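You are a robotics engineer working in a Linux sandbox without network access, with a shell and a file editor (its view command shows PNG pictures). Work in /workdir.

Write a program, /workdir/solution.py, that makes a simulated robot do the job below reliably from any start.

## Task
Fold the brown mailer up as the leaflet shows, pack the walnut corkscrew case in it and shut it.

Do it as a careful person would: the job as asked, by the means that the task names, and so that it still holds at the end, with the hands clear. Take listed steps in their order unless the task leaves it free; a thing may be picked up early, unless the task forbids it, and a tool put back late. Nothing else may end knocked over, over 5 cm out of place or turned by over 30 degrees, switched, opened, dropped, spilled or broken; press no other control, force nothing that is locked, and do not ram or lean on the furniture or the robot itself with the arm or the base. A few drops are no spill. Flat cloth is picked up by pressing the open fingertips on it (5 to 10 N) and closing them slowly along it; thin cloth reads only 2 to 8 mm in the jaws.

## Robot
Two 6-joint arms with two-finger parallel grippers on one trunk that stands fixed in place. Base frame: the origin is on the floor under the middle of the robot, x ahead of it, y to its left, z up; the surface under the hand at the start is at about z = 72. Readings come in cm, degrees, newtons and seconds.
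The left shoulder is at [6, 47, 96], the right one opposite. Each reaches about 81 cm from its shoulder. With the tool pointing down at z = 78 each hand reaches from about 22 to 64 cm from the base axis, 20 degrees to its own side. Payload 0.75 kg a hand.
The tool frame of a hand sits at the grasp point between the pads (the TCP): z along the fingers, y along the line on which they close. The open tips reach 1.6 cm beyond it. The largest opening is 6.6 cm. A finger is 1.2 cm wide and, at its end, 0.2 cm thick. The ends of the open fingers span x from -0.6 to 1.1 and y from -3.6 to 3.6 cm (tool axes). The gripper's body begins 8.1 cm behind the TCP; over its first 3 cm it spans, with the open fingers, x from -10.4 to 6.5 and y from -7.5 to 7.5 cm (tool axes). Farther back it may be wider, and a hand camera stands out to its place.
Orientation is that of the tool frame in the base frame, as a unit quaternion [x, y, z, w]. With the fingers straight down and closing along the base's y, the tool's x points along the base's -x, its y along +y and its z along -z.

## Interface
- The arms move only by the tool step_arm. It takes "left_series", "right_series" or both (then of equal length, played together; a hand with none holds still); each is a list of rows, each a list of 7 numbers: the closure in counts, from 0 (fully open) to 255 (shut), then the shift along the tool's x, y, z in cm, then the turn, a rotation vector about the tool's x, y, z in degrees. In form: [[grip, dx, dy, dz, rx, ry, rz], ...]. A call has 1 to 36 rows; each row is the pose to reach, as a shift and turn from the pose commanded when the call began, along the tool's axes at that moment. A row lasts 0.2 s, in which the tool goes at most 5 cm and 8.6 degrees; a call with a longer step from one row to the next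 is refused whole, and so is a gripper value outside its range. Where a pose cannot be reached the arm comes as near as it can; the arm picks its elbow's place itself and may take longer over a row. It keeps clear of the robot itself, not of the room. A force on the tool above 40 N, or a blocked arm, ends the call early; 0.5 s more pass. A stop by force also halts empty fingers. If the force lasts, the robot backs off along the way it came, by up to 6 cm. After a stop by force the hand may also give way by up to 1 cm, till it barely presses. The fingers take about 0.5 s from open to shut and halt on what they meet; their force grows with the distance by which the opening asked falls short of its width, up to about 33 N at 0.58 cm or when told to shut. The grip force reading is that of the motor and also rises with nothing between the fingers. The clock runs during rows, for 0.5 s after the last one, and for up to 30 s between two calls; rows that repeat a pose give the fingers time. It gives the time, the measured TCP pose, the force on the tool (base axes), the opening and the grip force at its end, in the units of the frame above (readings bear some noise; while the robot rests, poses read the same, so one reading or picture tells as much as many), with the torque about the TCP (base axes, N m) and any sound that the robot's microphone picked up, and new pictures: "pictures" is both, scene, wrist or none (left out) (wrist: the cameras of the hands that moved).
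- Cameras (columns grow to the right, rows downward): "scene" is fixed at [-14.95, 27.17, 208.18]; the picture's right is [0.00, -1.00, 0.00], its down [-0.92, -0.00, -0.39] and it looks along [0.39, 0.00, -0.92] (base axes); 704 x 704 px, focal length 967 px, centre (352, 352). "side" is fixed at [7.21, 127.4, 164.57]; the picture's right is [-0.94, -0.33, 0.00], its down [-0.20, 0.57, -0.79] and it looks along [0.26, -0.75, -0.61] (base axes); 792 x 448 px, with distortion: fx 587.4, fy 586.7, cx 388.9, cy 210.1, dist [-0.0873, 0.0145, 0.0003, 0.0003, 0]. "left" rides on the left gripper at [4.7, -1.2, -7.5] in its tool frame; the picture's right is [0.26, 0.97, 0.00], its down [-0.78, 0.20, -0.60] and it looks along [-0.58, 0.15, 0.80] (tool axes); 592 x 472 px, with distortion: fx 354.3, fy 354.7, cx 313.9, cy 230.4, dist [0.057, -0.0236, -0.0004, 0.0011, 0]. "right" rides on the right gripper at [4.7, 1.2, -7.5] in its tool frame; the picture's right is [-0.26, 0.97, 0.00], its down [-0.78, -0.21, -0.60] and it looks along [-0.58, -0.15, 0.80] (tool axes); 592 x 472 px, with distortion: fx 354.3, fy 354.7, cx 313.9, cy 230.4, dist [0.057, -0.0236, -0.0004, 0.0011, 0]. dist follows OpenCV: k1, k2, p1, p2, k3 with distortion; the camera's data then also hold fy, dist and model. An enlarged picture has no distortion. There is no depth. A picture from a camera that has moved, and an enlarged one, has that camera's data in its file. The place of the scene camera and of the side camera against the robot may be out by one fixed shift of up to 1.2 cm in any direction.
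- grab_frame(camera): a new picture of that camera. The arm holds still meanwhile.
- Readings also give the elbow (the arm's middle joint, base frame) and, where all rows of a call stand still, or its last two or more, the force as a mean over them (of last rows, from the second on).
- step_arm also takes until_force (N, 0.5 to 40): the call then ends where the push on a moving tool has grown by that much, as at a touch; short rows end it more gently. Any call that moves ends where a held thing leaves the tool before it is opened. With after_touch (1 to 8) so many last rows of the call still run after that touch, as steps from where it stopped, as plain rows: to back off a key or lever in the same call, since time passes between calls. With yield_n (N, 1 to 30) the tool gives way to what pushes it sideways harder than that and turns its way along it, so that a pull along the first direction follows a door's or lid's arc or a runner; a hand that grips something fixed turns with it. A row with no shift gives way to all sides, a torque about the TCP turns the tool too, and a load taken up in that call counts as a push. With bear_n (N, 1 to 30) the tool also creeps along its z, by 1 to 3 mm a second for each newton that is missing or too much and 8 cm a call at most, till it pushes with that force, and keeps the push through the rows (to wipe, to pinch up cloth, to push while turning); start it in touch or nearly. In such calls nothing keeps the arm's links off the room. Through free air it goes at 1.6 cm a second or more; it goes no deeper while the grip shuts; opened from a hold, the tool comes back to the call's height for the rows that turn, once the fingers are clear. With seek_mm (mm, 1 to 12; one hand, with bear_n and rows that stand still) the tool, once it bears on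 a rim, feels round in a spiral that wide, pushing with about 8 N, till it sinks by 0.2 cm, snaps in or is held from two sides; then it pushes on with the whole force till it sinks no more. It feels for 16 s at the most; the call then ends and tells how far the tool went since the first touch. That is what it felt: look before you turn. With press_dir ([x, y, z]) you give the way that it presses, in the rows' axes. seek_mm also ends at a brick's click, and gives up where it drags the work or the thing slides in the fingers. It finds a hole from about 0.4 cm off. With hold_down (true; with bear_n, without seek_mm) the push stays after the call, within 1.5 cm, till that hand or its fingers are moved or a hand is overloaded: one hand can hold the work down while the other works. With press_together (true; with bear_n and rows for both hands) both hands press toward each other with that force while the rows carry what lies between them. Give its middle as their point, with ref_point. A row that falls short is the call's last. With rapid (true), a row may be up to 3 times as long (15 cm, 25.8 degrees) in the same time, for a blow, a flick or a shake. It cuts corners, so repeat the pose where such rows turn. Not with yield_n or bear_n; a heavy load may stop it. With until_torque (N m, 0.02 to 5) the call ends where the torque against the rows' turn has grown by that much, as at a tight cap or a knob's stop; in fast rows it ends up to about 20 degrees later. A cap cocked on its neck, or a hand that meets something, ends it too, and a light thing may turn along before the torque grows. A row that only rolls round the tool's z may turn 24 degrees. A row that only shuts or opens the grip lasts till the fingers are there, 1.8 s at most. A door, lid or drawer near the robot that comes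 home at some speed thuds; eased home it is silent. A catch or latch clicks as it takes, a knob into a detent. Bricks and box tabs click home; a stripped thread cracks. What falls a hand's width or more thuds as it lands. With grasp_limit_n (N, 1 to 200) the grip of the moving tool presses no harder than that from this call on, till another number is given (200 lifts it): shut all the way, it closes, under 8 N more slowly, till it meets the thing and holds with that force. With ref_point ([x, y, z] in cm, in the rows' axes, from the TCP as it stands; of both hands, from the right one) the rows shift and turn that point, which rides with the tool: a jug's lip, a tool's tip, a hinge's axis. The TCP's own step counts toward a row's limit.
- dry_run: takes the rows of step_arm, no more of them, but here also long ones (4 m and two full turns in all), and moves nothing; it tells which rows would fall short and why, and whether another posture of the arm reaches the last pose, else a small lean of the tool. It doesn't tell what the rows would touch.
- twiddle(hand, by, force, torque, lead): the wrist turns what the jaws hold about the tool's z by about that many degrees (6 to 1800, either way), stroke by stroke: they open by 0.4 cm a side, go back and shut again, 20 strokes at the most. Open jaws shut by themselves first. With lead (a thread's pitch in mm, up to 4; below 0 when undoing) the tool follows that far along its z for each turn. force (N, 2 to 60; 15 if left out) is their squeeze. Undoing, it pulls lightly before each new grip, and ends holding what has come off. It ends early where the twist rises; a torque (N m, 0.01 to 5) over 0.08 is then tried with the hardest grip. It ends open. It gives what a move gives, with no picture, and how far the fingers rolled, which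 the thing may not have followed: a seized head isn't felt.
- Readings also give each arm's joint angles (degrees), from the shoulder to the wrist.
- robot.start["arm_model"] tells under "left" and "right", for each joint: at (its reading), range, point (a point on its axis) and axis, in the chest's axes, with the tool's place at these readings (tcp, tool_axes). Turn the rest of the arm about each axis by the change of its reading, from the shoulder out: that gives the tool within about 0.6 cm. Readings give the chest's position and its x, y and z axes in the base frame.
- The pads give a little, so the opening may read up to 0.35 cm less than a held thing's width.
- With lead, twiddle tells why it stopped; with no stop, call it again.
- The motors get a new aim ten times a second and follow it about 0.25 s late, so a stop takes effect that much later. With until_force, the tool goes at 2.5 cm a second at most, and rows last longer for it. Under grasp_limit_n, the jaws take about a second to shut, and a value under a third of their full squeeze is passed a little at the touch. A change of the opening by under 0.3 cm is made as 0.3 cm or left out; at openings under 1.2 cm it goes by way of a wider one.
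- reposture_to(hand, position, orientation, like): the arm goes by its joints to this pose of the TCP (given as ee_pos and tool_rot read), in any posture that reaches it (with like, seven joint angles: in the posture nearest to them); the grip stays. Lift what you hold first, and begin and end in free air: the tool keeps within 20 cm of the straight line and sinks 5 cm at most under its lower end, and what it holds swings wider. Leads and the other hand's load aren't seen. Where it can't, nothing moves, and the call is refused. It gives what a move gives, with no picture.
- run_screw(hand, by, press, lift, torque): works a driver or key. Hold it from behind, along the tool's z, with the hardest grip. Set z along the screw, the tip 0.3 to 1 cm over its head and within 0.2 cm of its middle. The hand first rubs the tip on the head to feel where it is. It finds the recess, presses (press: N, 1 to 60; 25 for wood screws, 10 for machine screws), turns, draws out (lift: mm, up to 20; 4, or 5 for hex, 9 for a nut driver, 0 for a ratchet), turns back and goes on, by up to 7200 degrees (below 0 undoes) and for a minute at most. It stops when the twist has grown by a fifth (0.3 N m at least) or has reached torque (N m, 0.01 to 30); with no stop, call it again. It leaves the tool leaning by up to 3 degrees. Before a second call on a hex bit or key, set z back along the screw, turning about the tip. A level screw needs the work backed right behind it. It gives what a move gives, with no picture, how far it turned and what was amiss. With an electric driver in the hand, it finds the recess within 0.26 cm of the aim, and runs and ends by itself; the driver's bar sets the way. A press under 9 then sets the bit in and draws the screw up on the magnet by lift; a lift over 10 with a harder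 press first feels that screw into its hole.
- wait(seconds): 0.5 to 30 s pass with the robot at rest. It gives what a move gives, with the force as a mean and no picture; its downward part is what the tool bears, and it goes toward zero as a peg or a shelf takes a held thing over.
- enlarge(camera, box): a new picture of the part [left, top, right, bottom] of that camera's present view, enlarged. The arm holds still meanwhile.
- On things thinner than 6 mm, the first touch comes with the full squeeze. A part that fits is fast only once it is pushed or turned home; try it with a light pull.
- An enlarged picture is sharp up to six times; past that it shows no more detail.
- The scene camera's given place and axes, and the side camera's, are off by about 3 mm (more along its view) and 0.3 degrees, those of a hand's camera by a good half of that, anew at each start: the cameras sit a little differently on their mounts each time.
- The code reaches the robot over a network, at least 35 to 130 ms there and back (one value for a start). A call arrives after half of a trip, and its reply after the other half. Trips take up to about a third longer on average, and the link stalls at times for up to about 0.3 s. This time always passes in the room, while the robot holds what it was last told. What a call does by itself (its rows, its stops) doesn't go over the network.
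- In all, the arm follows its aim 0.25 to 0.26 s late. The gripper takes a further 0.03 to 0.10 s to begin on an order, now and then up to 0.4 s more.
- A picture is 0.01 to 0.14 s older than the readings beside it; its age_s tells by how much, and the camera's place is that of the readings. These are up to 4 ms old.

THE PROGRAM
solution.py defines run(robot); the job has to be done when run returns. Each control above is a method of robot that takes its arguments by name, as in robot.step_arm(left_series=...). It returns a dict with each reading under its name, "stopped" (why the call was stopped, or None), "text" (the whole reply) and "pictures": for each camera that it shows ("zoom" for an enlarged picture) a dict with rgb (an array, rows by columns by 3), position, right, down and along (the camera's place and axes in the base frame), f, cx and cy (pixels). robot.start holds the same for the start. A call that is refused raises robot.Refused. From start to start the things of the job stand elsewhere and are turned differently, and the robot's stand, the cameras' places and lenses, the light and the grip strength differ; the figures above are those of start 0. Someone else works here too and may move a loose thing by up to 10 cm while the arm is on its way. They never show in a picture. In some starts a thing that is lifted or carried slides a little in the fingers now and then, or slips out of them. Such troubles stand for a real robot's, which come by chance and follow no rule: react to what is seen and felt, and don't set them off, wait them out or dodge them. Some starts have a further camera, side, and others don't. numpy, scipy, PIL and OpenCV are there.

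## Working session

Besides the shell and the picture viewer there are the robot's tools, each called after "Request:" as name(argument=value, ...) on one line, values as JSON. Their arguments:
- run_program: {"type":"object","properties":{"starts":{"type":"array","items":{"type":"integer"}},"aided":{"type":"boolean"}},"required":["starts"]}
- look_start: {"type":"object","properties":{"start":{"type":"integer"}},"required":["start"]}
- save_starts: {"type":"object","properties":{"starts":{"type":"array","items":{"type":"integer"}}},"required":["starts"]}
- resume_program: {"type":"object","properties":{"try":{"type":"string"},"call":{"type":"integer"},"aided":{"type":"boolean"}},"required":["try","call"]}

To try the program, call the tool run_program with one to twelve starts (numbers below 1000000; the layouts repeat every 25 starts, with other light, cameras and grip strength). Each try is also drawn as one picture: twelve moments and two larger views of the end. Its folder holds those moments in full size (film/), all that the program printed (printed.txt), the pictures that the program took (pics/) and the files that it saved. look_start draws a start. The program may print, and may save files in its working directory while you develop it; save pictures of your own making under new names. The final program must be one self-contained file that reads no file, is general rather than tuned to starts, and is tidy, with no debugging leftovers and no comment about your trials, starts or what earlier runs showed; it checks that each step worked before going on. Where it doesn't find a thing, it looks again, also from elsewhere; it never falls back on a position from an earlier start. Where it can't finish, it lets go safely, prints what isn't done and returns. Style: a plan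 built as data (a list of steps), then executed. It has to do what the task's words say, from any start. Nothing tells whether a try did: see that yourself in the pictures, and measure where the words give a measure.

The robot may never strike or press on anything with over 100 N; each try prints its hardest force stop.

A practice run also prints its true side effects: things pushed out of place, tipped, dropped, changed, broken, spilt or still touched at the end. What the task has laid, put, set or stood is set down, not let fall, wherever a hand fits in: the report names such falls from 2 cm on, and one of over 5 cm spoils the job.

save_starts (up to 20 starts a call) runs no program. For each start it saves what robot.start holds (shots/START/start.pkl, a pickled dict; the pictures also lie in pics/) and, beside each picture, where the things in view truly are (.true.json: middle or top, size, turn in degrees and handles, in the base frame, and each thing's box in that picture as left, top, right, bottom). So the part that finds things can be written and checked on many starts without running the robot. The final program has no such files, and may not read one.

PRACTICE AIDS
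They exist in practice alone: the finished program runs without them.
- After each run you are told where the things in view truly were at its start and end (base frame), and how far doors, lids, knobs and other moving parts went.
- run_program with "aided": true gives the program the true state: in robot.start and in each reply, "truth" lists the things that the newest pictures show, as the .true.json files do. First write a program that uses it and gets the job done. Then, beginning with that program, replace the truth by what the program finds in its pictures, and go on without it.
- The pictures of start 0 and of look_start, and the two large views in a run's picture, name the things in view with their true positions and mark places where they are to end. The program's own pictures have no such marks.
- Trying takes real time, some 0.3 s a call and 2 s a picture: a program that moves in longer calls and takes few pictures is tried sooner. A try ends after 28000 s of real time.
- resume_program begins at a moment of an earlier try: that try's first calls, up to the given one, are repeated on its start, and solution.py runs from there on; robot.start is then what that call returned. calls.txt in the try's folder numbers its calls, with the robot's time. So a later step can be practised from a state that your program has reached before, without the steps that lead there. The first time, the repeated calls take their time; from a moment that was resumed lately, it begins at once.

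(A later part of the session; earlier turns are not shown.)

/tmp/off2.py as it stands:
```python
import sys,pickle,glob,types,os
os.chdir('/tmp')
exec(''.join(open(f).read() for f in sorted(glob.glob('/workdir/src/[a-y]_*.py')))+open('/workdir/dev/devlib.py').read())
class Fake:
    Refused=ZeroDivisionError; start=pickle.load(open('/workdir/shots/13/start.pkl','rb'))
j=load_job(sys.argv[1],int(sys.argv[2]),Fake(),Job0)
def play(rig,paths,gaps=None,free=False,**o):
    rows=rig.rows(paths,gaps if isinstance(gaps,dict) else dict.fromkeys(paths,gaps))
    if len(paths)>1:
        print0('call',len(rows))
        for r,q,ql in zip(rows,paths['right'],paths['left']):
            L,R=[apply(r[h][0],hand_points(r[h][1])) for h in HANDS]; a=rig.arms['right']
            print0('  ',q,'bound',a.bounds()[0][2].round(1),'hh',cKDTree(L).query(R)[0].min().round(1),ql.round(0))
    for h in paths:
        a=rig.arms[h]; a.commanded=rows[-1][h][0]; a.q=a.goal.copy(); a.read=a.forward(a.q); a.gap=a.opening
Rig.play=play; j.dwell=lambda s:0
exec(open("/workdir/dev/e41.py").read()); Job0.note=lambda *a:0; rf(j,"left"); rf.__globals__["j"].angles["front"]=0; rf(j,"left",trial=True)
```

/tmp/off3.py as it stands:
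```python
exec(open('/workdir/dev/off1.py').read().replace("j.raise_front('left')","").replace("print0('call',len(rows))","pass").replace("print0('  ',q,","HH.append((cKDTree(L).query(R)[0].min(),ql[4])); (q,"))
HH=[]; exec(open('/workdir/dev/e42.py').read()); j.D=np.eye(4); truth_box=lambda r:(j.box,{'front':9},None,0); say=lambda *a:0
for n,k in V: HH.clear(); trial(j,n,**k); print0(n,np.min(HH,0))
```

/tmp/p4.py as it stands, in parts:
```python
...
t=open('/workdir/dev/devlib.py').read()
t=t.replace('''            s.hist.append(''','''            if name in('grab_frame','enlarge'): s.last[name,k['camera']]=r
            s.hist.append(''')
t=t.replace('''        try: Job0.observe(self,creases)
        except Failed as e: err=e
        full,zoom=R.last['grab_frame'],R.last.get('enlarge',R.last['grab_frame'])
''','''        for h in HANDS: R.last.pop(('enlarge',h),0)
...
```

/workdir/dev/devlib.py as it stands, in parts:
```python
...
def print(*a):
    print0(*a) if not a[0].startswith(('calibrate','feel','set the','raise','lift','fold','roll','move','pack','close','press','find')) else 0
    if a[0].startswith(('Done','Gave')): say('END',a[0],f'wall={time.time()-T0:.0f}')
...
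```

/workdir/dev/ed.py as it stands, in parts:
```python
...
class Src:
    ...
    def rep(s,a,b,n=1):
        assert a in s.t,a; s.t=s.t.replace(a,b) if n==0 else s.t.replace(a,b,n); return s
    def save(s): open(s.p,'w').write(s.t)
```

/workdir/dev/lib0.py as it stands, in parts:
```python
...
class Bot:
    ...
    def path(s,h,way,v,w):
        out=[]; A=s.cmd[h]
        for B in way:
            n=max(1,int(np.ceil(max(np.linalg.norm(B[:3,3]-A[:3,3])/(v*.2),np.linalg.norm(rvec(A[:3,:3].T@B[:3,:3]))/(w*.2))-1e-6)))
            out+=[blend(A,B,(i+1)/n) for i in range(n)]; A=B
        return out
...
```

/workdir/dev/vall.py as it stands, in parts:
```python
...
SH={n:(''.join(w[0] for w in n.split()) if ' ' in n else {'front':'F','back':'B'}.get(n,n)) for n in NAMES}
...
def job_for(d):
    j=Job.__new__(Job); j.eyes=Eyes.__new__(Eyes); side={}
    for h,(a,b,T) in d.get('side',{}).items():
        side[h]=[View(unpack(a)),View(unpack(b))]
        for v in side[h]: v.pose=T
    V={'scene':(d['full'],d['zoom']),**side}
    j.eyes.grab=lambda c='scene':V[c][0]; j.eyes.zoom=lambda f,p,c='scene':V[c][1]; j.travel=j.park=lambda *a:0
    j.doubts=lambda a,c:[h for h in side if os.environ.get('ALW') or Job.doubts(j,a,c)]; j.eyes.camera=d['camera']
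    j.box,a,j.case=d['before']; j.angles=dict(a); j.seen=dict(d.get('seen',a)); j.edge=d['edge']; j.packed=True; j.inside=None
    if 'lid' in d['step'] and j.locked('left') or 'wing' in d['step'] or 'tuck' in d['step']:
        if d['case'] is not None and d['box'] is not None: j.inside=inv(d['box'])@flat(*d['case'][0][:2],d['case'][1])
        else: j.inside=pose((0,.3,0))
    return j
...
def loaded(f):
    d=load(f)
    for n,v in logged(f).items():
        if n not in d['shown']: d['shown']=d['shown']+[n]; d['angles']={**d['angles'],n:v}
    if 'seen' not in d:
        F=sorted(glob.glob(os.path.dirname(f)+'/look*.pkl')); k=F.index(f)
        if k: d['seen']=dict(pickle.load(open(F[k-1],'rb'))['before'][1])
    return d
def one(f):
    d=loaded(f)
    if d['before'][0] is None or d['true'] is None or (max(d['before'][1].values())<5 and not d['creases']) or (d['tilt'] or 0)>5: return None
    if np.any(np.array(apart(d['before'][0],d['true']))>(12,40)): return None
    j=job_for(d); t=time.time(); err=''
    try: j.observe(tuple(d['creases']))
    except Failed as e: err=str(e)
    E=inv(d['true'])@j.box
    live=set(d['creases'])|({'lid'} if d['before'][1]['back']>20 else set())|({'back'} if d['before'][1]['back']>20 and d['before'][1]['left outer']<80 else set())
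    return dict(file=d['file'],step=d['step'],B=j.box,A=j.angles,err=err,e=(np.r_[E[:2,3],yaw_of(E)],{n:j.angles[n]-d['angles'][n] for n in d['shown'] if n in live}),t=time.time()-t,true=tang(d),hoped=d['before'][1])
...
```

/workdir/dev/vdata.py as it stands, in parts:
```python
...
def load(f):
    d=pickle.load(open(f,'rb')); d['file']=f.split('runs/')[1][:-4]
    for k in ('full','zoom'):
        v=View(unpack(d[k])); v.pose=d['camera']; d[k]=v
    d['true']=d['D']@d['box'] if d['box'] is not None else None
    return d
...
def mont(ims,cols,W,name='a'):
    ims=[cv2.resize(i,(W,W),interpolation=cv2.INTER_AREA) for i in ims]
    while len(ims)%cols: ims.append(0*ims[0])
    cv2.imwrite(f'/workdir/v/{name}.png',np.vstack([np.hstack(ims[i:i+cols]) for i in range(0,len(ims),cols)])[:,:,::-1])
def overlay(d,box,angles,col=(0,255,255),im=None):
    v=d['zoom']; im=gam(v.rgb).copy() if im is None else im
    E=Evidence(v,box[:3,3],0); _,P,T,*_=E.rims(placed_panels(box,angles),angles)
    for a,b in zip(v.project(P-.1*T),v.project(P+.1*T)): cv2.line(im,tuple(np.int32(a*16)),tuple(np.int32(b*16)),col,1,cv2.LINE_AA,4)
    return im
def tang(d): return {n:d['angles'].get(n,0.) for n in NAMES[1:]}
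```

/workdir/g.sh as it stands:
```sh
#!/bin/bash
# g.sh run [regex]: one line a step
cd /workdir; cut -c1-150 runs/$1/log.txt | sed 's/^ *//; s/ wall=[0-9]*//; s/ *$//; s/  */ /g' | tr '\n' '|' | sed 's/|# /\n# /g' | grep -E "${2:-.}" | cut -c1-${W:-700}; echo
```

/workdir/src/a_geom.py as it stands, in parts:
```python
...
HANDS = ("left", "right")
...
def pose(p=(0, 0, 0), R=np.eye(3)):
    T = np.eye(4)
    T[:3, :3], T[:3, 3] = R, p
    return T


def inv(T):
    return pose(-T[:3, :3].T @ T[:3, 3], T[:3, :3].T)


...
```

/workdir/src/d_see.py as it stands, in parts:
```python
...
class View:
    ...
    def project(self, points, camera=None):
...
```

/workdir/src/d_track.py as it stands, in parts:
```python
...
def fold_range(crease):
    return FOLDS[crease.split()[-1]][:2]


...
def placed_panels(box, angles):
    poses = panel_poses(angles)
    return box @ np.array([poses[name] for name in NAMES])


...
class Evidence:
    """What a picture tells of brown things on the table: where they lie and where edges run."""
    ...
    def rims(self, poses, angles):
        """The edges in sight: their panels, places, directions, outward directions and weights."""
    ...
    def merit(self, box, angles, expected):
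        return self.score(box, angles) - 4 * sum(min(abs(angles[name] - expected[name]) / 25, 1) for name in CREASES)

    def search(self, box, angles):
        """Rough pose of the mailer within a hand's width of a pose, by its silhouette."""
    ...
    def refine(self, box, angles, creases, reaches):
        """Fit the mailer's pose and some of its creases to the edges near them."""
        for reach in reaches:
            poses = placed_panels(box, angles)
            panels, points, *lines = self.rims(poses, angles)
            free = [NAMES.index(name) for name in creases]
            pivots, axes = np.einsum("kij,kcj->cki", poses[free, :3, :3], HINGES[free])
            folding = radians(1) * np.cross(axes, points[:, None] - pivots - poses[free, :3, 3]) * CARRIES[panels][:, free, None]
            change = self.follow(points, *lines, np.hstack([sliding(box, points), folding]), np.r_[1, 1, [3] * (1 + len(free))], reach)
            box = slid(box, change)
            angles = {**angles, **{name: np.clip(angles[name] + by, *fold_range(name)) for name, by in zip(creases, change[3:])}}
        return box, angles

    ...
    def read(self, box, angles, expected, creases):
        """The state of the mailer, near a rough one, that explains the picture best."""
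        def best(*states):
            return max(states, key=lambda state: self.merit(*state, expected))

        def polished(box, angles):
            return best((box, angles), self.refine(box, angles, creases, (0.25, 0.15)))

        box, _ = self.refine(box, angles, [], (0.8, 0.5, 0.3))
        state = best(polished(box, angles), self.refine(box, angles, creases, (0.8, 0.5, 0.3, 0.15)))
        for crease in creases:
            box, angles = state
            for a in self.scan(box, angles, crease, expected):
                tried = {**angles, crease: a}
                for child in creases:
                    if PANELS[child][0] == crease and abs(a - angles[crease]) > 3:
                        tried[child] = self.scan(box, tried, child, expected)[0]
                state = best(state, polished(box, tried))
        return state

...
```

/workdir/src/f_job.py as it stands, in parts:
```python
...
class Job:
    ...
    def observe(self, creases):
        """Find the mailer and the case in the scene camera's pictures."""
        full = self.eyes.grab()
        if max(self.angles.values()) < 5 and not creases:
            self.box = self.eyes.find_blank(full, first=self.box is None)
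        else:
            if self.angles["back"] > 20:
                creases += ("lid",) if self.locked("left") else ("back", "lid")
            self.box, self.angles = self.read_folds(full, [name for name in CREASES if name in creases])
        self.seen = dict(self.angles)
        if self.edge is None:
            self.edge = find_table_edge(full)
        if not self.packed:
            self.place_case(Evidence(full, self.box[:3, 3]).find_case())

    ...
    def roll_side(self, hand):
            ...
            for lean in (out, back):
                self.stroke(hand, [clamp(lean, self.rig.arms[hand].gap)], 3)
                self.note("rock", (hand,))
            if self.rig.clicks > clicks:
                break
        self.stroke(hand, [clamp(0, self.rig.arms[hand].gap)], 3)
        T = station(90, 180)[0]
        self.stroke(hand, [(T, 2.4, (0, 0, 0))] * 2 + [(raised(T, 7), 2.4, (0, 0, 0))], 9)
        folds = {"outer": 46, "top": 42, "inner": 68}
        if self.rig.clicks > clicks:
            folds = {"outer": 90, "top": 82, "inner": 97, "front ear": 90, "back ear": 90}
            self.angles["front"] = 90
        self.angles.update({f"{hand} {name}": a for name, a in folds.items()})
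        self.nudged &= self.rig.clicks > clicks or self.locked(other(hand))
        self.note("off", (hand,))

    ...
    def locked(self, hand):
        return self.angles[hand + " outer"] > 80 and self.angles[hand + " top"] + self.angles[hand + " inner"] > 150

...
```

```bash
cd /workdir; cat dev/vdata.py; cat dev/ed.py; cat > /tmp/t1.py <<'EOF'
import sys; sys.argv=['x']
exec(open('/workdir/dev/vall.py').read().split("if __name__")[0])
ims=[]
for f in ('086_start104/look335','086_start104/look357','086_start110/look341','086_start110/look316'):
    F=glob.glob('/workdir/runs/'+f+'.pkl')
    if not F: continue
    d=loaded(F[0]); B,A,_=d['after']; T=d['true']; TA=tang(d)
    wide=Evidence(d['full'],B[:3,3]); E=Evidence(d['zoom'],B[:3,3],wide.table)
    print(f,d['step'],'found',round(E.merit(B,A,d['before'][1]),1),'true',round(E.merit(T,TA,d['before'][1]),1),'true refined',round(E.merit(*E.refine(T,TA,list(d['creases']),(.25,.15)),d['before'][1]),1),'prior',(inv(T)@d['before'][0])[:2,3])
    for P,a in ((B,A),(T,TA)):
        im=np.ascontiguousarray(d['zoom'].rgb[:,:,::-1]) if hasattr(d['zoom'],'rgb') else cv2.imdecode(pickle.load(open(F[0],'rb'))['zoom']['png'],1)[:,:,::-1].copy()
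        _,pts,*_r=E.rims(placed_panels(P,a),a)
        for u in E.view.project(pts): cv2.circle(im,tuple(np.int32(u)),1,(0,255,255),-1)
        ims.append(cv2.resize(im,(640,640)))
cv2.imwrite('/workdir/v/a.png',np.vstack([np.hstack(ims[:2]),np.hstack(ims[2:4])]))
EOF
python3 /tmp/t1.py; ./g.sh 086_start110 'left outer' | cut -c1-60; ls runs/086_start110/look*
```

```text
import pickle,glob,os,sys,time,cv2,numpy as np
src=''.join(open(f).read() for f in sorted(glob.glob('/workdir/src/[a-y]_*.py')))
exec(compile(src,'sol','exec'))
np.set_printoptions(precision=2,suppress=True,linewidth=200)
def unpack(p): return {**p,'rgb':cv2.imdecode(p['png'],-1)}
def load(f):
    d=pickle.load(open(f,'rb')); d['file']=f.split('runs/')[1][:-4]
    for k in ('full','zoom'):
        v=View(unpack(d[k])); v.pose=d['camera']; d[k]=v
    d['true']=d['D']@d['box'] if d['box'] is not None else None
    return d
def files(pat='0[67]*'): return [f for f in sorted(glob.glob(f'/workdir/runs/{pat}/look*.pkl')) if not f.split('runs/')[1].startswith(('060','062','063','064','065','066','067','069','070','071','072','073'))]
def gam(im): return (255*(im/255.)**0.75).astype(np.uint8)
def mont(ims,cols,W,name='a'):
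    ims=[cv2.resize(i,(W,W),interpolation=cv2.INTER_AREA) for i in ims]
    while len(ims)%cols: ims.append(0*ims[0])
    cv2.imwrite(f'/workdir/v/{name}.png',np.vstack([np.hstack(ims[i:i+cols]) for i in range(0,len(ims),cols)])[:,:,::-1])
def overlay(d,box,angles,col=(0,255,255),im=None):
    v=d['zoom']; im=gam(v.rgb).copy() if im is None else im
    E=Evidence(v,box[:3,3],0); _,P,T,*_=E.rims(placed_panels(box,angles),angles)
    for a,b in zip(v.project(P-.1*T),v.project(P+.1*T)): cv2.line(im,tuple(np.int32(a*16)),tuple(np.int32(b*16)),col,1,cv2.LINE_AA,4)
    return im
def tang(d): return {n:d['angles'].get(n,0.) for n in NAMES[1:]}
import re
class Src:
    def __init__(s,p): s.p=p; s.t=open(p).read()
    def put(s,name,text,indent='    '):
        m=re.search(r'\n'+indent+r'(@staticmethod\n'+indent+r')?def '+name+r'\(.*?(?=\n\n'+indent+r'(@staticmethod|def )|\n\n\n|\n*\Z)',s.t,re.S); assert m,name
        s.t=s.t[:m.start()]+('\n'+text.strip('\n') if text else '')+s.t[m.end():]
        s.t=s.t.replace('\n\n\n    def','\n\n    def'); return s
    def rep(s,a,b,n=1):
        assert a in s.t,a; s.t=s.t.replace(a,b) if n==0 else s.t.replace(a,b,n); return s
    def save(s): open(s.p,'w').write(s.t)
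086_start104/look335 raise the left outer wall found 332.7 true 49.5 true refined 74.9 prior [-0.5   0.01]
086_start104/look357 roll in the left inner wall found 280.8 true -258.7 true refined -244.9 prior [ 0.35 -0.08]
# raise the left outer wall t=645 call=294|gripped R(-0.0 0.

runs/086_start110/look003.pkl
runs/086_start110/look017.pkl
runs/086_start110/look019.pkl
runs/086_start110/look033.pkl
runs/086_start110/look035.pkl
runs/086_start110/look045.pkl
runs/086_start110/look059.pkl
runs/086_start110/look061.pkl
runs/086_start110/look075.pkl
runs/086_start110/look077.pkl
runs/086_start110/look085.pkl
runs/086_start110/look087.pkl
runs/086_start110/look095.pkl
runs/086_start110/look097.pkl
runs/086_start110/look115.pkl
runs/086_start110/look126.pkl
runs/086_start110/look145.pkl
runs/086_start110/look165.pkl
runs/086_start110/look181.pkl
runs/086_start110/look192.pkl
runs/086_start110/look207.pkl
runs/086_start110/look222.pkl
runs/086_start110/look237.pkl
runs/086_start110/look251.pkl
runs/086_start110/look274.pkl
runs/086_start110/look293.pkl
runs/086_start110/look312.pkl
runs/086_start110/look323.pkl
runs/086_start110/look342.pkl
runs/086_start110/look353.pkl
runs/086_start110/look382.pkl
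runs/086_start110/look411.pkl
runs/086_start110/look427.pkl
runs/086_start110/look438.pkl
runs/086_start110/look453.pkl
runs/086_start110/look468.pkl
runs/086_start110/look488.pkl
runs/086_start110/look513.pkl
runs/086_start110/look527.pkl
```

```bash
cd /workdir; cat > /tmp/t1.py <<'EOF'
import sys; sys.argv=['x']
exec(open('/workdir/dev/vall.py').read().split("if __name__")[0])
ims=[]
for f in ('086_start104/look335','086_start104/look357','086_start110/look312','086_start110/look342'):
    F=glob.glob('/workdir/runs/'+f+'.pkl')
    d=loaded(F[0]); B,A,_=d['after']; T=d['true']; X=d['before'][1]; TA={**X,**{n:d['angles'][n] for n in d['shown'] if n in X}}
    wide=Evidence(d['full'],B[:3,3]); E=Evidence(d['zoom'],B[:3,3],wide.table)
    R=E.refine(T,TA,list(d['creases']),(.25,.15))
    print(f,d['step'],'found',round(E.merit(B,A,X),1),'true',round(E.merit(T,TA,X),1),'true refined',round(E.merit(*R,X),1),(inv(T)@R[0])[:2,3],'prior',(inv(T)@d['before'][0])[:2,3],'search',(inv(T)@wide.search(d['before'][0],X))[:2,3])
    print([ (SH[n],round(TA[n]),round(A[n])) for n in A if abs(A[n]-TA[n])>3], {SH[n]:round(v) for n,v in TA.items()})
    ims+=[overlay(d,B,A),overlay(d,*R)]
mont(ims[:2]+ims[4:6],2,600)
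EOF
python3 /tmp/t1.py
```

```text
086_start104/look335 raise the left outer wall found 332.7 true 321.6 true refined 351.9 [-0.01  0.13] prior [-0.5   0.01] search [0.37 0.14]
[('lt', 39, 36)] {'F': 90, 'B': 89, 'lid': 8, 'tuck': 1, 'lfe': 96, 'lbe': 96, 'lo': 50, 'lt': 39, 'li': 2, 'lw': 0, 'rfe': 90, 'rbe': 90, 'ro': 88, 'rt': 81, 'ri': 98, 'rw': 1}
086_start104/look357 roll in the left inner wall found 280.8 true 297.5 true refined 305.8 [ 0.   -0.01] prior [ 0.35 -0.08] search [0.02 0.17]
[('lo', 90, 81), ('lt', 80, 84)] {'F': 90, 'B': 89, 'lid': 7, 'tuck': 1, 'lfe': 89, 'lbe': 89, 'lo': 90, 'lt': 80, 'li': 99, 'lw': 0, 'rfe': 90, 'rbe': 90, 'ro': 88, 'rt': 81, 'ri': 98, 'rw': 1}
086_start110/look312 raise the left outer wall found 347.3 true 339.8 true refined 346.7 [-0.11  0.15] prior [-0.34 -0.24] search [0.19 0.27]
[('B', 89, 95), ('lid', 7, 0), ('lo', 50, 45)] {'F': 87, 'B': 89, 'lid': 7, 'tuck': 1, 'lfe': 100, 'lbe': 94, 'lo': 50, 'lt': 36, 'li': 2, 'lw': 0, 'rfe': 96, 'rbe': 92, 'ro': 88, 'rt': 90, 'ri': 90, 'rw': 1}
086_start110/look342 roll in the left inner wall found 296.6 true 313.4 true refined 310.2 [-0.08 -0.06] prior [ 0.46 -0.11] search [-0.09  0.39]
[('B', 89, 95), ('lid', 7, 1), ('lfe', 90, 99), ('lbe', 90, 94), ('lo', 90, 80)] {'F': 90, 'B': 89, 'lid': 7, 'tuck': 1, 'lfe': 90, 'lbe': 90, 'lo': 90, 'lt': 81, 'li': 98, 'lw': 0, 'rfe': 96, 'rbe': 92, 'ro': 88, 'rt': 90, 'ri': 90, 'rw': 1}
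```

View /workdir/v/a.png

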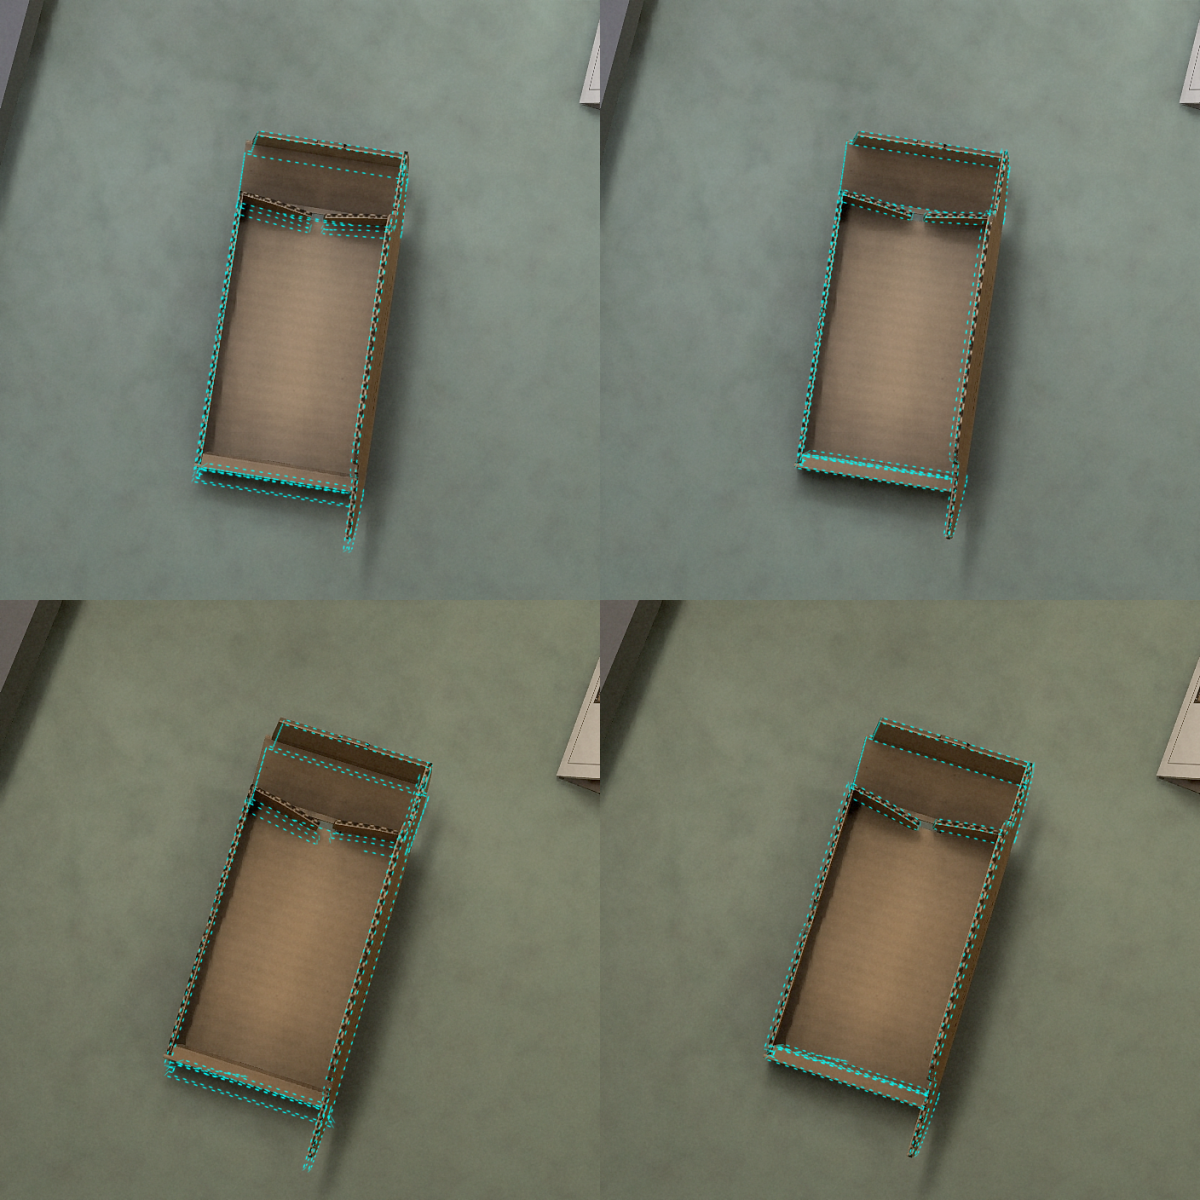

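```bash
cd /workdir; cp -r src src_bak_1320; time python3 dev/vall.py '086*' 9 2>&1 | tail -32
```

```text
290 time 3.3
pose med [-0.    0.01 -0.06] 90% [0.12 0.13 0.59] max [0.86 0.4  2.24]
F 7 -0.7 [1 1] | B 148 -0.4 [2 6] | lid 125 1.0 [3 7] | tuck 33 -1.5 [6 6] | lfe 25 -0.4 [1 6] | lbe 16 -0.4 [2 6] | lo 26 0.0 [ 4 10] | lt 26 1.1 [ 9 18] | li 14 -2.2 [21 29] | lw 11 -0.4 [2 2] | rfe 16 -0.0 [1 6] | ro 8 -0.4 [1 2] | rt 17 1.9 [4 6] | ri 4 -2.2 [3 3] | rw 12 -0.9 [2 3] | 
(true/hoped/read)
086104:335 raise the left outer w  [ 0.86  0.08 -0.24] 
086104:357 roll in the left inner  [ 0.81 -0.03 -0.13] 
086104:368 set the mailer square   [ 0.74 -0.01  0.1 ] 
086104:384 pack the case  [ 0.8  -0.02  0.23] 
086104:395 set the mailer square   [ 0.73  0.01 -0.13] 
086104:410 fold the right wing  [ 0.83 -0.04 -0.25] 
086104:429 fold the left wing  [ 0.7  -0.04 -0.11] 
086104:440 set the mailer square   [ 0.75 -0.01  0.33] 
086104:459 fold the left wing  [0.74 0.02 0.37] 
086104:478 fold the left wing  [ 0.73  0.05 -0.09] 
086104:489 set the mailer square   [ 0.75 -0.05  0.25] 
086104:508 fold the left wing  [ 0.81  0.01 -0.21] 
086104:519 set the mailer square   [0.8  0.1  0.28] 
086109:354 roll in the left inner lt:82/82/72  
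086110:312 raise the left outer w  [0.8  0.39 0.29] 
086110:323 set the mailer square   [0.66 0.29 0.36] 
086110:342 roll in the left inner lo:90/90/80 [0.83 0.36 0.23] 
086110:353 set the mailer square   [0.82 0.24 0.04] 
086110:382 roll in the left inner li:97/68/69  
086110:411 roll in the left inner lt:82/42/96 li:97/68/69  
086117:135 raise the front wall  [-0.01 -0.4   2.24] the mailer is not in
086117:377 roll in the left inner lt:81/82/63  
real	8m20.698s
user	16m10.558s
sys	0m4.254s
```

```bash
cd /workdir; cat > /tmp/e.py <<'EOF'
import sys; sys.path.insert(0,'/workdir/dev')
from ed import Src
s=Src('/workdir/src/c_model.py')
s.t=s.t.rstrip('\n')+'''


def is_locked(angles, hand):
    """Whether a side wall is rolled in."""
    return angles[hand + " outer"] > 72 and angles[hand + " top"] + angles[hand + " inner"] > 150


def squared(angles):
    """A side wall that is rolled in holds itself, its ears and the walls beside it at known angles."""
    held = {"outer": 90, "top": 82, "inner": 97, "front ear": 90, "back ear": 90}
    for hand in HANDS:
        if is_locked(angles, hand):
            angles = {**angles, "front": 90, "back": 90, **{f"{hand} {name}": a for name, a in held.items()}}
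    return angles


'''
s.save()
s=Src('/workdir/src/d_track.py')
s.rep('''            angles = {**angles, **{name: np.clip(angles[name] + by, *fold_range(name)) for name, by in zip(creases, change[3:])}}''',
'''            angles = squared({**angles, **{name: np.clip(angles[name] + by, *fold_range(name)) for name, by in zip(creases, change[3:])}})''')
s.rep('''            return best((box, angles), self.refine(box, angles, creases, (0.25, 0.15)))''','''            return best((box, squared(angles)), self.refine(box, squared(angles), creases, (0.25, 0.15)))''')
s.rep('''        state = best(polished(box, angles), self.refine(box, angles, creases, (0.8, 0.5, 0.3, 0.15)))''',
'''        beside = [polished(box @ pose((x, 0, 0)), angles) for x in (0, -0.8, 0.8)]     # a double wall's two edges look alike
        state = best(*beside, self.refine(box, angles, creases, (0.8, 0.5, 0.3, 0.15)))''')
s.save()
s=Src('/workdir/src/f_job.py')
s.rep('''        return self.angles[hand + " outer"] > 80 and self.angles[hand + " top"] + self.angles[hand + " inner"] > 150''','''        return is_locked(self.angles, hand)''')
s.rep('''        folds = {"outer": 46, "top": 42, "inner": 68}
        if self.rig.clicks > clicks:
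            folds = {"outer": 90, "top": 82, "inner": 97, "front ear": 90, "back ear": 90}
            self.angles["front"] = 90
        self.angles.update({f"{hand} {name}": a for name, a in folds.items()})
''','''        folds = (90, 82, 97) if self.rig.clicks > clicks else (46, 42, 68)
        self.angles = squared({**self.angles, **{f"{hand} {name}": a for name, a in zip(("outer", "top", "inner"), folds)}})
''')
s.rep('''creases += ("lid",) if self.locked("left") else ("back", "lid")''','''creases += ("lid",) if any(map(self.locked, HANDS)) else ("back", "lid")''')
s.save()
s=Src('/workdir/dev/vall.py')
s.rep("    d=loaded(f)\n    if d['before'][0] is None","    if not re.search(os.environ.get('STEP','.'),pickle.load(open(f,'rb'))['step']): return None\n    d=loaded(f)\n    if d['before'][0] is None")
s.rep("j.angles=dict(a); j.seen=dict(d.get('seen',a))","j.angles=squared(dict(a)); j.seen=squared(dict(d.get('seen',a)))")
s.save()
EOF
python3 /tmp/e.py; W=2000 ./g.sh 086_start110 'roll in the (right|left)' | sed -E 's/ (lbe|lfe|rbe|rfe|lw|rw|F)=[-0-9]+//g; s/H\([^)]*\)F[0-9]+//g; s/ [RL]\([^)]*\) g[0-9.]+//g; s/@[0-9.,-]+ -?[0-9]+//g; s/  */ /g' | cut -c1-900;  time STEP='outer|inner' python3 dev/vall.py '08[36]*' 9 2>&1 | tail -32
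```

```text
# roll in the right inner wall t=598 call=275|gripped F14 B=86 lid=8 ro=50 |t106 F14 B=87 lid=8 ri=18 ro=91 rt=93 |t160 F7 B=87 lid=8 ri=58 ro=90 rt=98 |clamp F14 B=87 lid=8 ri=110 ro=90 rt=70 |rock F20 B=87 lid=8 ri=111 ro=90 rt=69 |TXT heard: click|rock F15 B=87 lid=8 ri=100 ro=90 rt=81 |off B=88 lid=8 ri=99 ro=90 rt=80 |=> B=90 ri=90 ro=88 rt=90 
# roll in the left inner wall t=717 call=324|gripped F12 B=89 lid=7 ri=98 ro=90 rt=81 t1|t106 F14 B=89 li=9 lo=91 lt=98 lid=7 ri=98 ro=90 rt=81 |t160 F10 B=89 li=57 lo=91 lt=99 ri=98 ro=90 rt=81 |clamp F19 B=89 li=64 lo=91 lt=94 lid=7 ri=98 ro=90 rt=81 |rock F7 B=89 li=109 lo=90 lt=71 ri=98 ro=90 rt=81 |TXT heard: click|rock F20 B=89 li=100 lo=90 lt=81 ri=98 ro=90 rt=81 |off B=89 li=98 lo=90 lt=81 lid=7 ri=98 ro=90 rt=81 |=> li=96 lo=80 lt=81 lfe!90 lo!90 POSE![0.83 0.36 0.23]
# roll in the left inner wall t=786 call=354|gripped F14 B=90 lid=7 ri=98 ro=90 rt=82 t2|t106 F18 B=90 lid=7 ri=98 ro=90 rt=82 t2|t160 F6 B=90 ri=98 ro=90 rt=82 |clamp F27 B=90 lt=84 ri=98 ro=90 rt=82 |rock F16 B=90 lt=84 ri=98 ro=90 rt=82 |rock F21 B=90 li=96 lt=85 ri=98 ro=90 rt=82 |rock F21 B=90 ri=98 ro=90 rt=82 |rock F24 B=90 lt=84 ri=98 ro=90 rt=82 t1|rock F22 B=90 ri=98 ro=90 rt=82 |rock F26 B=90 lt=84 ri=98 ro=90 rt=82 t1|rock F21 B=90 ri=98 ro=90 rt=82 |rock F26 B=90 ri=98 ro=90 rt=82 t1|off lid=7 ri=98 ro=90 rt=82 |=> B=89 li=69 lo=89 lt=75 lid=8 lfe!89 li!97 (scene: B=95 lo=86 lt=42 lid=2)
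# roll in the left inner wall t=854 call=383|gripped F10 B=90 lid=7 ri=98 ro=90 rt=82 |t106 F14 lid=7 ri=98 ro=90 rt=82 |t160 F5 B=90 ri=98 ro=90 rt=82 |clamp F21 B=90 lt=85 ri=98 ro=90 rt=82 |rock F20 B=90 ri=98 ro=90 rt=82 |rock F14 B=90 lt=85 ri=98 ro=90 rt=82 |rock F18 B=90 ri=98 ro=90 rt=82 |rock F19 B=90 lt=84 ri=98 ro=90 rt=82 t1|rock F22 B=90 ri=98 ro=90 rt=82 |rock F22 B=90 ri=98 ro=90 rt=82 t1|rock F18 B=90 ri=98 ro=90 rt=82 |rock F20 B=90 ri=98 ro=90 rt=82 t2|off lid=7 ri=98 ro=90 rt=82 |=> B=94 lt=96 lid=3 lt!82 lfe!89 li!97 POSE![-0.12 0.33 0.19]

82 time 5.3
pose med [ 0.01  0.03 -0.14] 90% [0.1  0.12 0.72] max [0.16 0.15 0.94]
B 60 1.0 [2 2] | lid 57 -1.0 [2 5] | lo 42 0.1 [2 4] | lt 42 1.7 [ 5 37] | li 22 -1.1 [ 3 28] | ro 14 -0.4 [2 2] | rt 32 1.6 [3 6] | ri 6 -1.8 [2 3] | 
(true/hoped/read)
086110:382 roll in the left inner lt:82/42/45 li:97/68/69  
086110:411 roll in the left inner li:97/68/69  
real	3m42.030s
user	7m11.925s
sys	0m1.779s
```

```bash
cd /workdir; cat > /tmp/e.py <<'EOF'
import sys; sys.path.insert(0,'/workdir/dev')
from ed import Src
s=Src('/workdir/src/c_model.py')
s.rep('''    """Whether a side wall is rolled in."""
    return angles[hand + " outer"] > 72 and angles[hand + " top"] + angles[hand + " inner"] > 150''','''    """Whether a side wall is rolled in; till its tabs are home it springs back to lean outwards."""
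    return angles[hand + " outer"] > 76''')
s.save()
EOF
python3 /tmp/e.py; grep -h -o -E '=> .*(lo|ro)=[0-9]+' runs/0[78]*/log.txt | grep -o -E '(lo|ro)=[0-9]+' | cut -d= -f2 | sort -n | uniq -c | tr '\n' ' ' | sed 's/  */ /g'; echo; grep -h -E '^ *off' runs/0[5-8]*/log.txt | grep -o -E '(lo|ro)=[0-9]+' | cut -d= -f2 | sort -n | uniq -c | awk '{printf "%s:%s ",$2,$1}'; echo; python3 dev/off2.py 086_start123 171 'j.fold_ear("left","back")' left 2>&1 | head -60; python3 dev/off3.py 086_start123 171 'at(33.7,2.1,-84);j.fold_ear("left","back")' 'at(35,2.3,-86);j.fold_ear("left","back")' 'at(36.5,2.3,-86);j.fold_ear("left","back")'  'at(36.5,4.5,-86);j.fold_ear("left","back")' 'at(36.5,6.5,-86);j.fold_ear("left","back")' 'at(36.5,4.5,-91);j.fold_ear("left","back")' 'at(38,4.5,-89);j.fold_ear("left","back")'
```

```text
 1 38 1 45 2 47 6 48 18 49 23 50 9 51 2 52 1 61 1 62 1 78 1 80 1 81 1 86 6 88 26 89 29 90 2 91 
49:1 50:36 51:40 52:4 62:2 89:74 90:78 
call 176 33
   1 [ 34. -14. 110.  -5.  86.   5.] F 10.0 worst 17.0 tip [ 28.8  32.3 101.6] wrist [ 30.  31. 123.] low 37.6
   2 [ 34. -12. 111.  -2.  85.   9.] F 10.0 worst 17.0 tip [ 28.9  31.4 100.8] wrist [ 30.  31. 122.] low 36.8
   3 [ 33. -11. 111.   0.  84.  13.] F 10.0 worst 17.0 tip [ 28.9  30.6 100.1] wrist [ 31.  31. 121.] low 36.0
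   4 [ 33.  -9. 111.   3.  83.  17.] F 10.0 worst 17.0 tip [29.  29.8 99.4] wrist [ 32.  30. 120.] low 35.2
   5 [ 32.  -8. 111.   5.  82.  21.] F 10.0 worst 17.0 tip [29.1 29.  98.7] wrist [ 32.  30. 120.] low 34.4
   6 [ 32.  -6. 111.   8.  81.  25.] F 10.0 worst 17.0 tip [29.2 28.2 98. ] wrist [ 33.  30. 119.] low 33.3
   7 [ 31.  -5. 111.  10.  80.  29.] F 10.0 worst 17.0 tip [29.4 27.4 97.4] wrist [ 34.  30. 118.] low 32.0
   8 [ 31.  -3. 111.  12.  79.  33.] F 10.0 worst 17.0 tip [29.5 26.6 96.7] wrist [ 34.  30. 117.] low 30.6
   9 [ 30.  -1. 111.  15.  78.  36.] F 10.0 worst 17.0 tip [29.7 25.9 96.1] wrist [ 35.  30. 116.] low 29.3
   10 [ 30.   0. 112.  17.  77.  40.] F 10.0 worst 17.0 tip [29.9 25.2 95.5] wrist [ 35.  30. 115.] low 28.0
   11 [ 29.   2. 112.  20.  76.  44.] F 10.0 worst 17.0 tip [30.1 24.5 94.9] wrist [ 36.  30. 114.] low 26.7
   12 [ 29.   3. 112.  22.  75.  48.] F 10.0 worst 17.0 tip [30.4 23.9 94.3] wrist [ 36.  30. 113.] low 25.5
   13 [ 29.   5. 112.  25.  74.  52.] F 10.0 worst 17.0 tip [30.7 23.2 93.7] wrist [ 37.  30. 112.] low 24.3
   14 [ 28.   6. 112.  27.  73.  56.] F 10.0 worst 17.0 tip [31.1 22.6 93.1] wrist [ 37.  30. 111.] low 23.1
   15 [ 28.   8. 112.  30.  72.  60.] F 10.0 worst 17.0 tip [31.4 22.1 92.5] wrist [ 38.  30. 110.] low 22.0
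   16 [ 27.   9. 112.  32.  71.  63.] F 11.0 worst 17.0 tip [31.8 21.6 91.9] wrist [ 38.  31. 109.] low 21.0
   17 [ 27.  11. 113.  34.  70.  67.] F 11.0 worst 17.0 tip [32.3 21.1 91.3] wrist [ 39.  31. 108.] low 19.9
   18 [ 26.  12. 113.  37.  69.  71.] F 11.0 worst 17.0 tip [32.7 20.6 90.7] wrist [ 39.  31. 107.] low 18.7
   19 [ 26.  14. 113.  39.  67.  75.] F 11.0 worst 17.0 tip [33.2 20.2 90. ] wrist [ 39.  31. 106.] low 17.6
   20 [ 25.  15. 113.  42.  66.  79.] F 11.0 worst 17.0 tip [33.8 19.9 89.4] wrist [ 40.  31. 105.] low 16.6
   21 [ 25.  17. 113.  44.  65.  83.] F 11.0 worst 17.0 tip [34.3 19.5 88.7] wrist [ 40.  31. 104.] low 15.6
   22 [ 24.  18. 113.  47.  64.  87.] F 11.0 worst 17.0 tip [34.9 19.3 88. ] wrist [ 40.  32. 103.] low 14.7
   23 [ 24.  20. 113.  49.  63.  90.] F 11.0 worst 17.0 tip [35.5 19.1 87.3] wrist [ 40.  32. 102.] low 13.9
   24 [ 23.  21. 113.  52.  62.  94.] F 11.0 worst 17.0 tip [36.1 18.9 86.5] wrist [ 41.  32. 101.] low 13.2
   25 [ 23.  23. 114.  54.  61.  98.] F 11.0 worst 17.0 tip [36.7 18.8 85.8] wrist [ 41.  32. 100.] low 12.6
   26 [ 22.  24. 114.  57.  60. 102.] F 11.0 worst 17.0 tip [37.3 18.7 85. ] wrist [41. 33. 99.] low 12.0
   27 [ 22.  26. 114.  59.  59. 106.] F 11.0 worst 17.0 tip [37.9 18.7 84.1] wrist [41. 33. 97.] low 11.6
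   28 [ 21.  27. 114.  61.  58. 110.] F 11.0 worst 17.0 tip [38.5 18.8 83.3] wrist [41. 33. 96.] low 10.9
   29 [ 21.  29. 114.  64.  57. 114.] F 11.0 worst 17.0 tip [39.1 18.9 82.4] wrist [41. 34. 95.] low 9.9
   30 [ 20.  31. 114.  66.  56. 118.] F 11.0 worst 17.0 tip [39.7 19.1 81.4] wrist [41. 34. 94.] low 8.9
   31 [ 20.  32. 114.  69.  55. 121.] F 11.0 worst 17.0 tip [40.3 19.3 80.4] wrist [41. 34. 93.] low 7.9
   32 [ 19.  34. 114.  71.  54. 125.] F 11.0 worst 17.0 tip [40.8 19.6 79.4] wrist [41. 35. 92.] low 7.1
   33 [ 19.  35. 115.  74.  53. 129.] F 11.0 worst 17.0 tip [41.4 19.9 78.4] wrist [41. 35. 91.] low 6.2
call 177 4
   1 [ 21.  37. 113.  76.  52. 128.] F 17.0 worst 17.0 tip [41.3 18.5 77.3] wrist [41. 34. 90.] low 5.2
   2 [ 23.  39. 112.  78.  51. 127.] F 17.0 worst 17.0 tip [41.3 17.1 76.3] wrist [41. 32. 89.] low 4.1
   3 [ 25.  42. 110.  80.  50. 127.] F 17.0 worst 17.0 tip [41.3 15.7 75.2] wrist [41. 31. 88.] low 3.1
   4 [ 27.  44. 108.  82.  49. 126.] F 17.0 worst 17.0 tip [41.2 14.3 74.2] wrist [41. 29. 87.] low 2.0
call 178 17
   1 [ 27.  43. 110.  83.  49. 125.] F 17.0 worst 17.0 tip [40.3 14.4 74.2] wrist [40. 29. 87.] low 2.0
   2 [ 28.  43. 112.  84.  49. 123.] F 17.0 worst 17.0 tip [39.4 14.4 74.2] wrist [39. 29. 87.] low 2.0
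   3 [ 28.  42. 114.  85.  49. 122.] F 17.0 worst 17.0 tip [38.4 14.4 74.1] wrist [39. 30. 87.] low 2.0
   4 [ 29.  41. 115.  87.  49. 121.] F 17.0 worst 17.0 tip [37.6 14.4 74.2] wrist [38. 30. 87.] low 2.1
   5 [ 30.  40. 119.  93.  47. 117.] F 17.0 worst 17.0 tip [36.8 14.2 74.3] wrist [36. 29. 87.] low 2.1
   6 [ 32.  39. 122. 100.  46. 114.] F 17.0 worst 17.0 tip [36.  13.9 74.3] wrist [34. 29. 87.] low 2.1
   7 [ 34.  39. 124. 108.  45. 110.] F 17.0 worst 17.0 tip [35.3 13.5 74.3] wrist [33. 29. 87.] low 2.1
   8 [ 37.  38. 126. 115.  45. 107.] F 17.0 worst 17.0 tip [34.8 13.  74.4] wrist [31. 28. 87.] low 2.2
   9 [ 39.  38. 127. 122.  44. 105.] F 17.0 worst 17.0 tip [34.4 12.4 74.4] wrist [30. 27. 87.] low 2.2
   10 [ 42.  37. 128. 130.  43. 103.] F 17.0 worst 17.0 tip [34.1 11.7 74.4] wrist [29. 27. 87.] low 2.2
   11 [ 45.  37. 128. 137.  43. 101.] F 17.0 worst 17.0 tip [34.  10.9 74.5] wrist [28. 26. 87.] low 2.2
   12 [ 47.  37. 128. 142.  42.  99.] F 17.0 worst 17.0 tip [34.  10.2 74.5] wrist [27. 25. 87.] low 2.2
   13 [ 49.  37. 127. 147.  40.  98.] F 17.0 worst 17.0 tip [34.2  9.5 74.6] wrist [26. 24. 87.] low 2.3
   14 [ 50.  37. 126. 152.  39.  97.] F 17.0 worst 17.0 tip [34.6  8.9 74.7] wrist [26. 23. 87.] low 2.5
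   15 [ 51.  38. 125. 156.  38.  96.] F 17.0 worst 17.0 tip [35.3  8.4 74.8] wrist [26. 22. 88.] low 2.5
   16 [ 52.  38. 123. 160.  36.  95.] F 17.0 worst 17.0 tip [36.1  8.1 74.7] wrist [26. 21. 88.] low 2.5
   17 [ 52.  39. 122. 164.  35.  94.] F 17.0 worst 17.0 tip [36.8  7.9 74.6] wrist [26. 21. 87.] low 2.4
call 179 9
   1 [ 52.  38. 124. 158.  36.  96.] F 17.0 worst 17.0 tip [35.5  8.1 74.6] wrist [26. 21. 87.] low 2.4
   2 [ 50.  38. 126. 152.  39.  97.] F 17.0 worst 17.0 tip [34.5  9.  74.5] wrist [26. 23. 87.] low 2.3
>> at(33.7,2.1,-84);j.fold_ear("left","back") missr=0.0 hh=9.6 plat=3.2 cardr=1.6 table=2.0 q6r=46.6 missl=0.0 leaf=5.4 q5=35.0 elbow=71.8 cardl=0.2 q6l=45.1
>> at(35,2.3,-86);j.fold_ear("left","back") missr=0.0 hh=9.6 plat=5.4 cardr=1.6 table=2.0 q6r=48.7 missl=0.0 leaf=3.6 q5=34.0 elbow=71.3 cardl=0.2 q6l=41.2
>> at(36.5,2.3,-86);j.fold_ear("left","back") missr=0.0 hh=9.6 plat=6.9 cardr=1.6 table=2.0 q6r=51.6 missl=0.0 leaf=2.3 q5=32.7 elbow=67.6 cardl=0.2 q6l=38.8
>> at(36.5,4.5,-86);j.fold_ear("left","back") missr=0.0 hh=9.6 plat=6.9 cardr=1.5 table=2.0 q6r=57.1 missl=0.0 leaf=2.3 q5=35.3 elbow=69.8 cardl=0.2 q6l=40.4
>> at(36.5,6.5,-86);j.fold_ear("left","back") missr=0.0 hh=9.5 plat=6.9 cardr=1.4 table=2.0 q6r=62.5 missl=0.0 leaf=2.3 q5=37.5 elbow=71.4 cardl=0.2 q6l=41.6
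>> at(36.5,4.5,-91);j.fold_ear("left","back") missr=0.0 hh=9.6 plat=8.7 cardr=1.5 table=2.0 q6r=55.5 missl=0.0 leaf=0.9 q5=35.3 elbow=62.5 cardl=0.2 q6l=36.5
>> at(38,4.5,-89);j.fold_ear("left","back") missr=0.0 hh=9.6 plat=9.6 cardr=1.5 table=2.0 q6r=59.3 missl=0.0 leaf=0.2 q5=34.1 elbow=61.5 cardl=0.2 q6l=35.7
```

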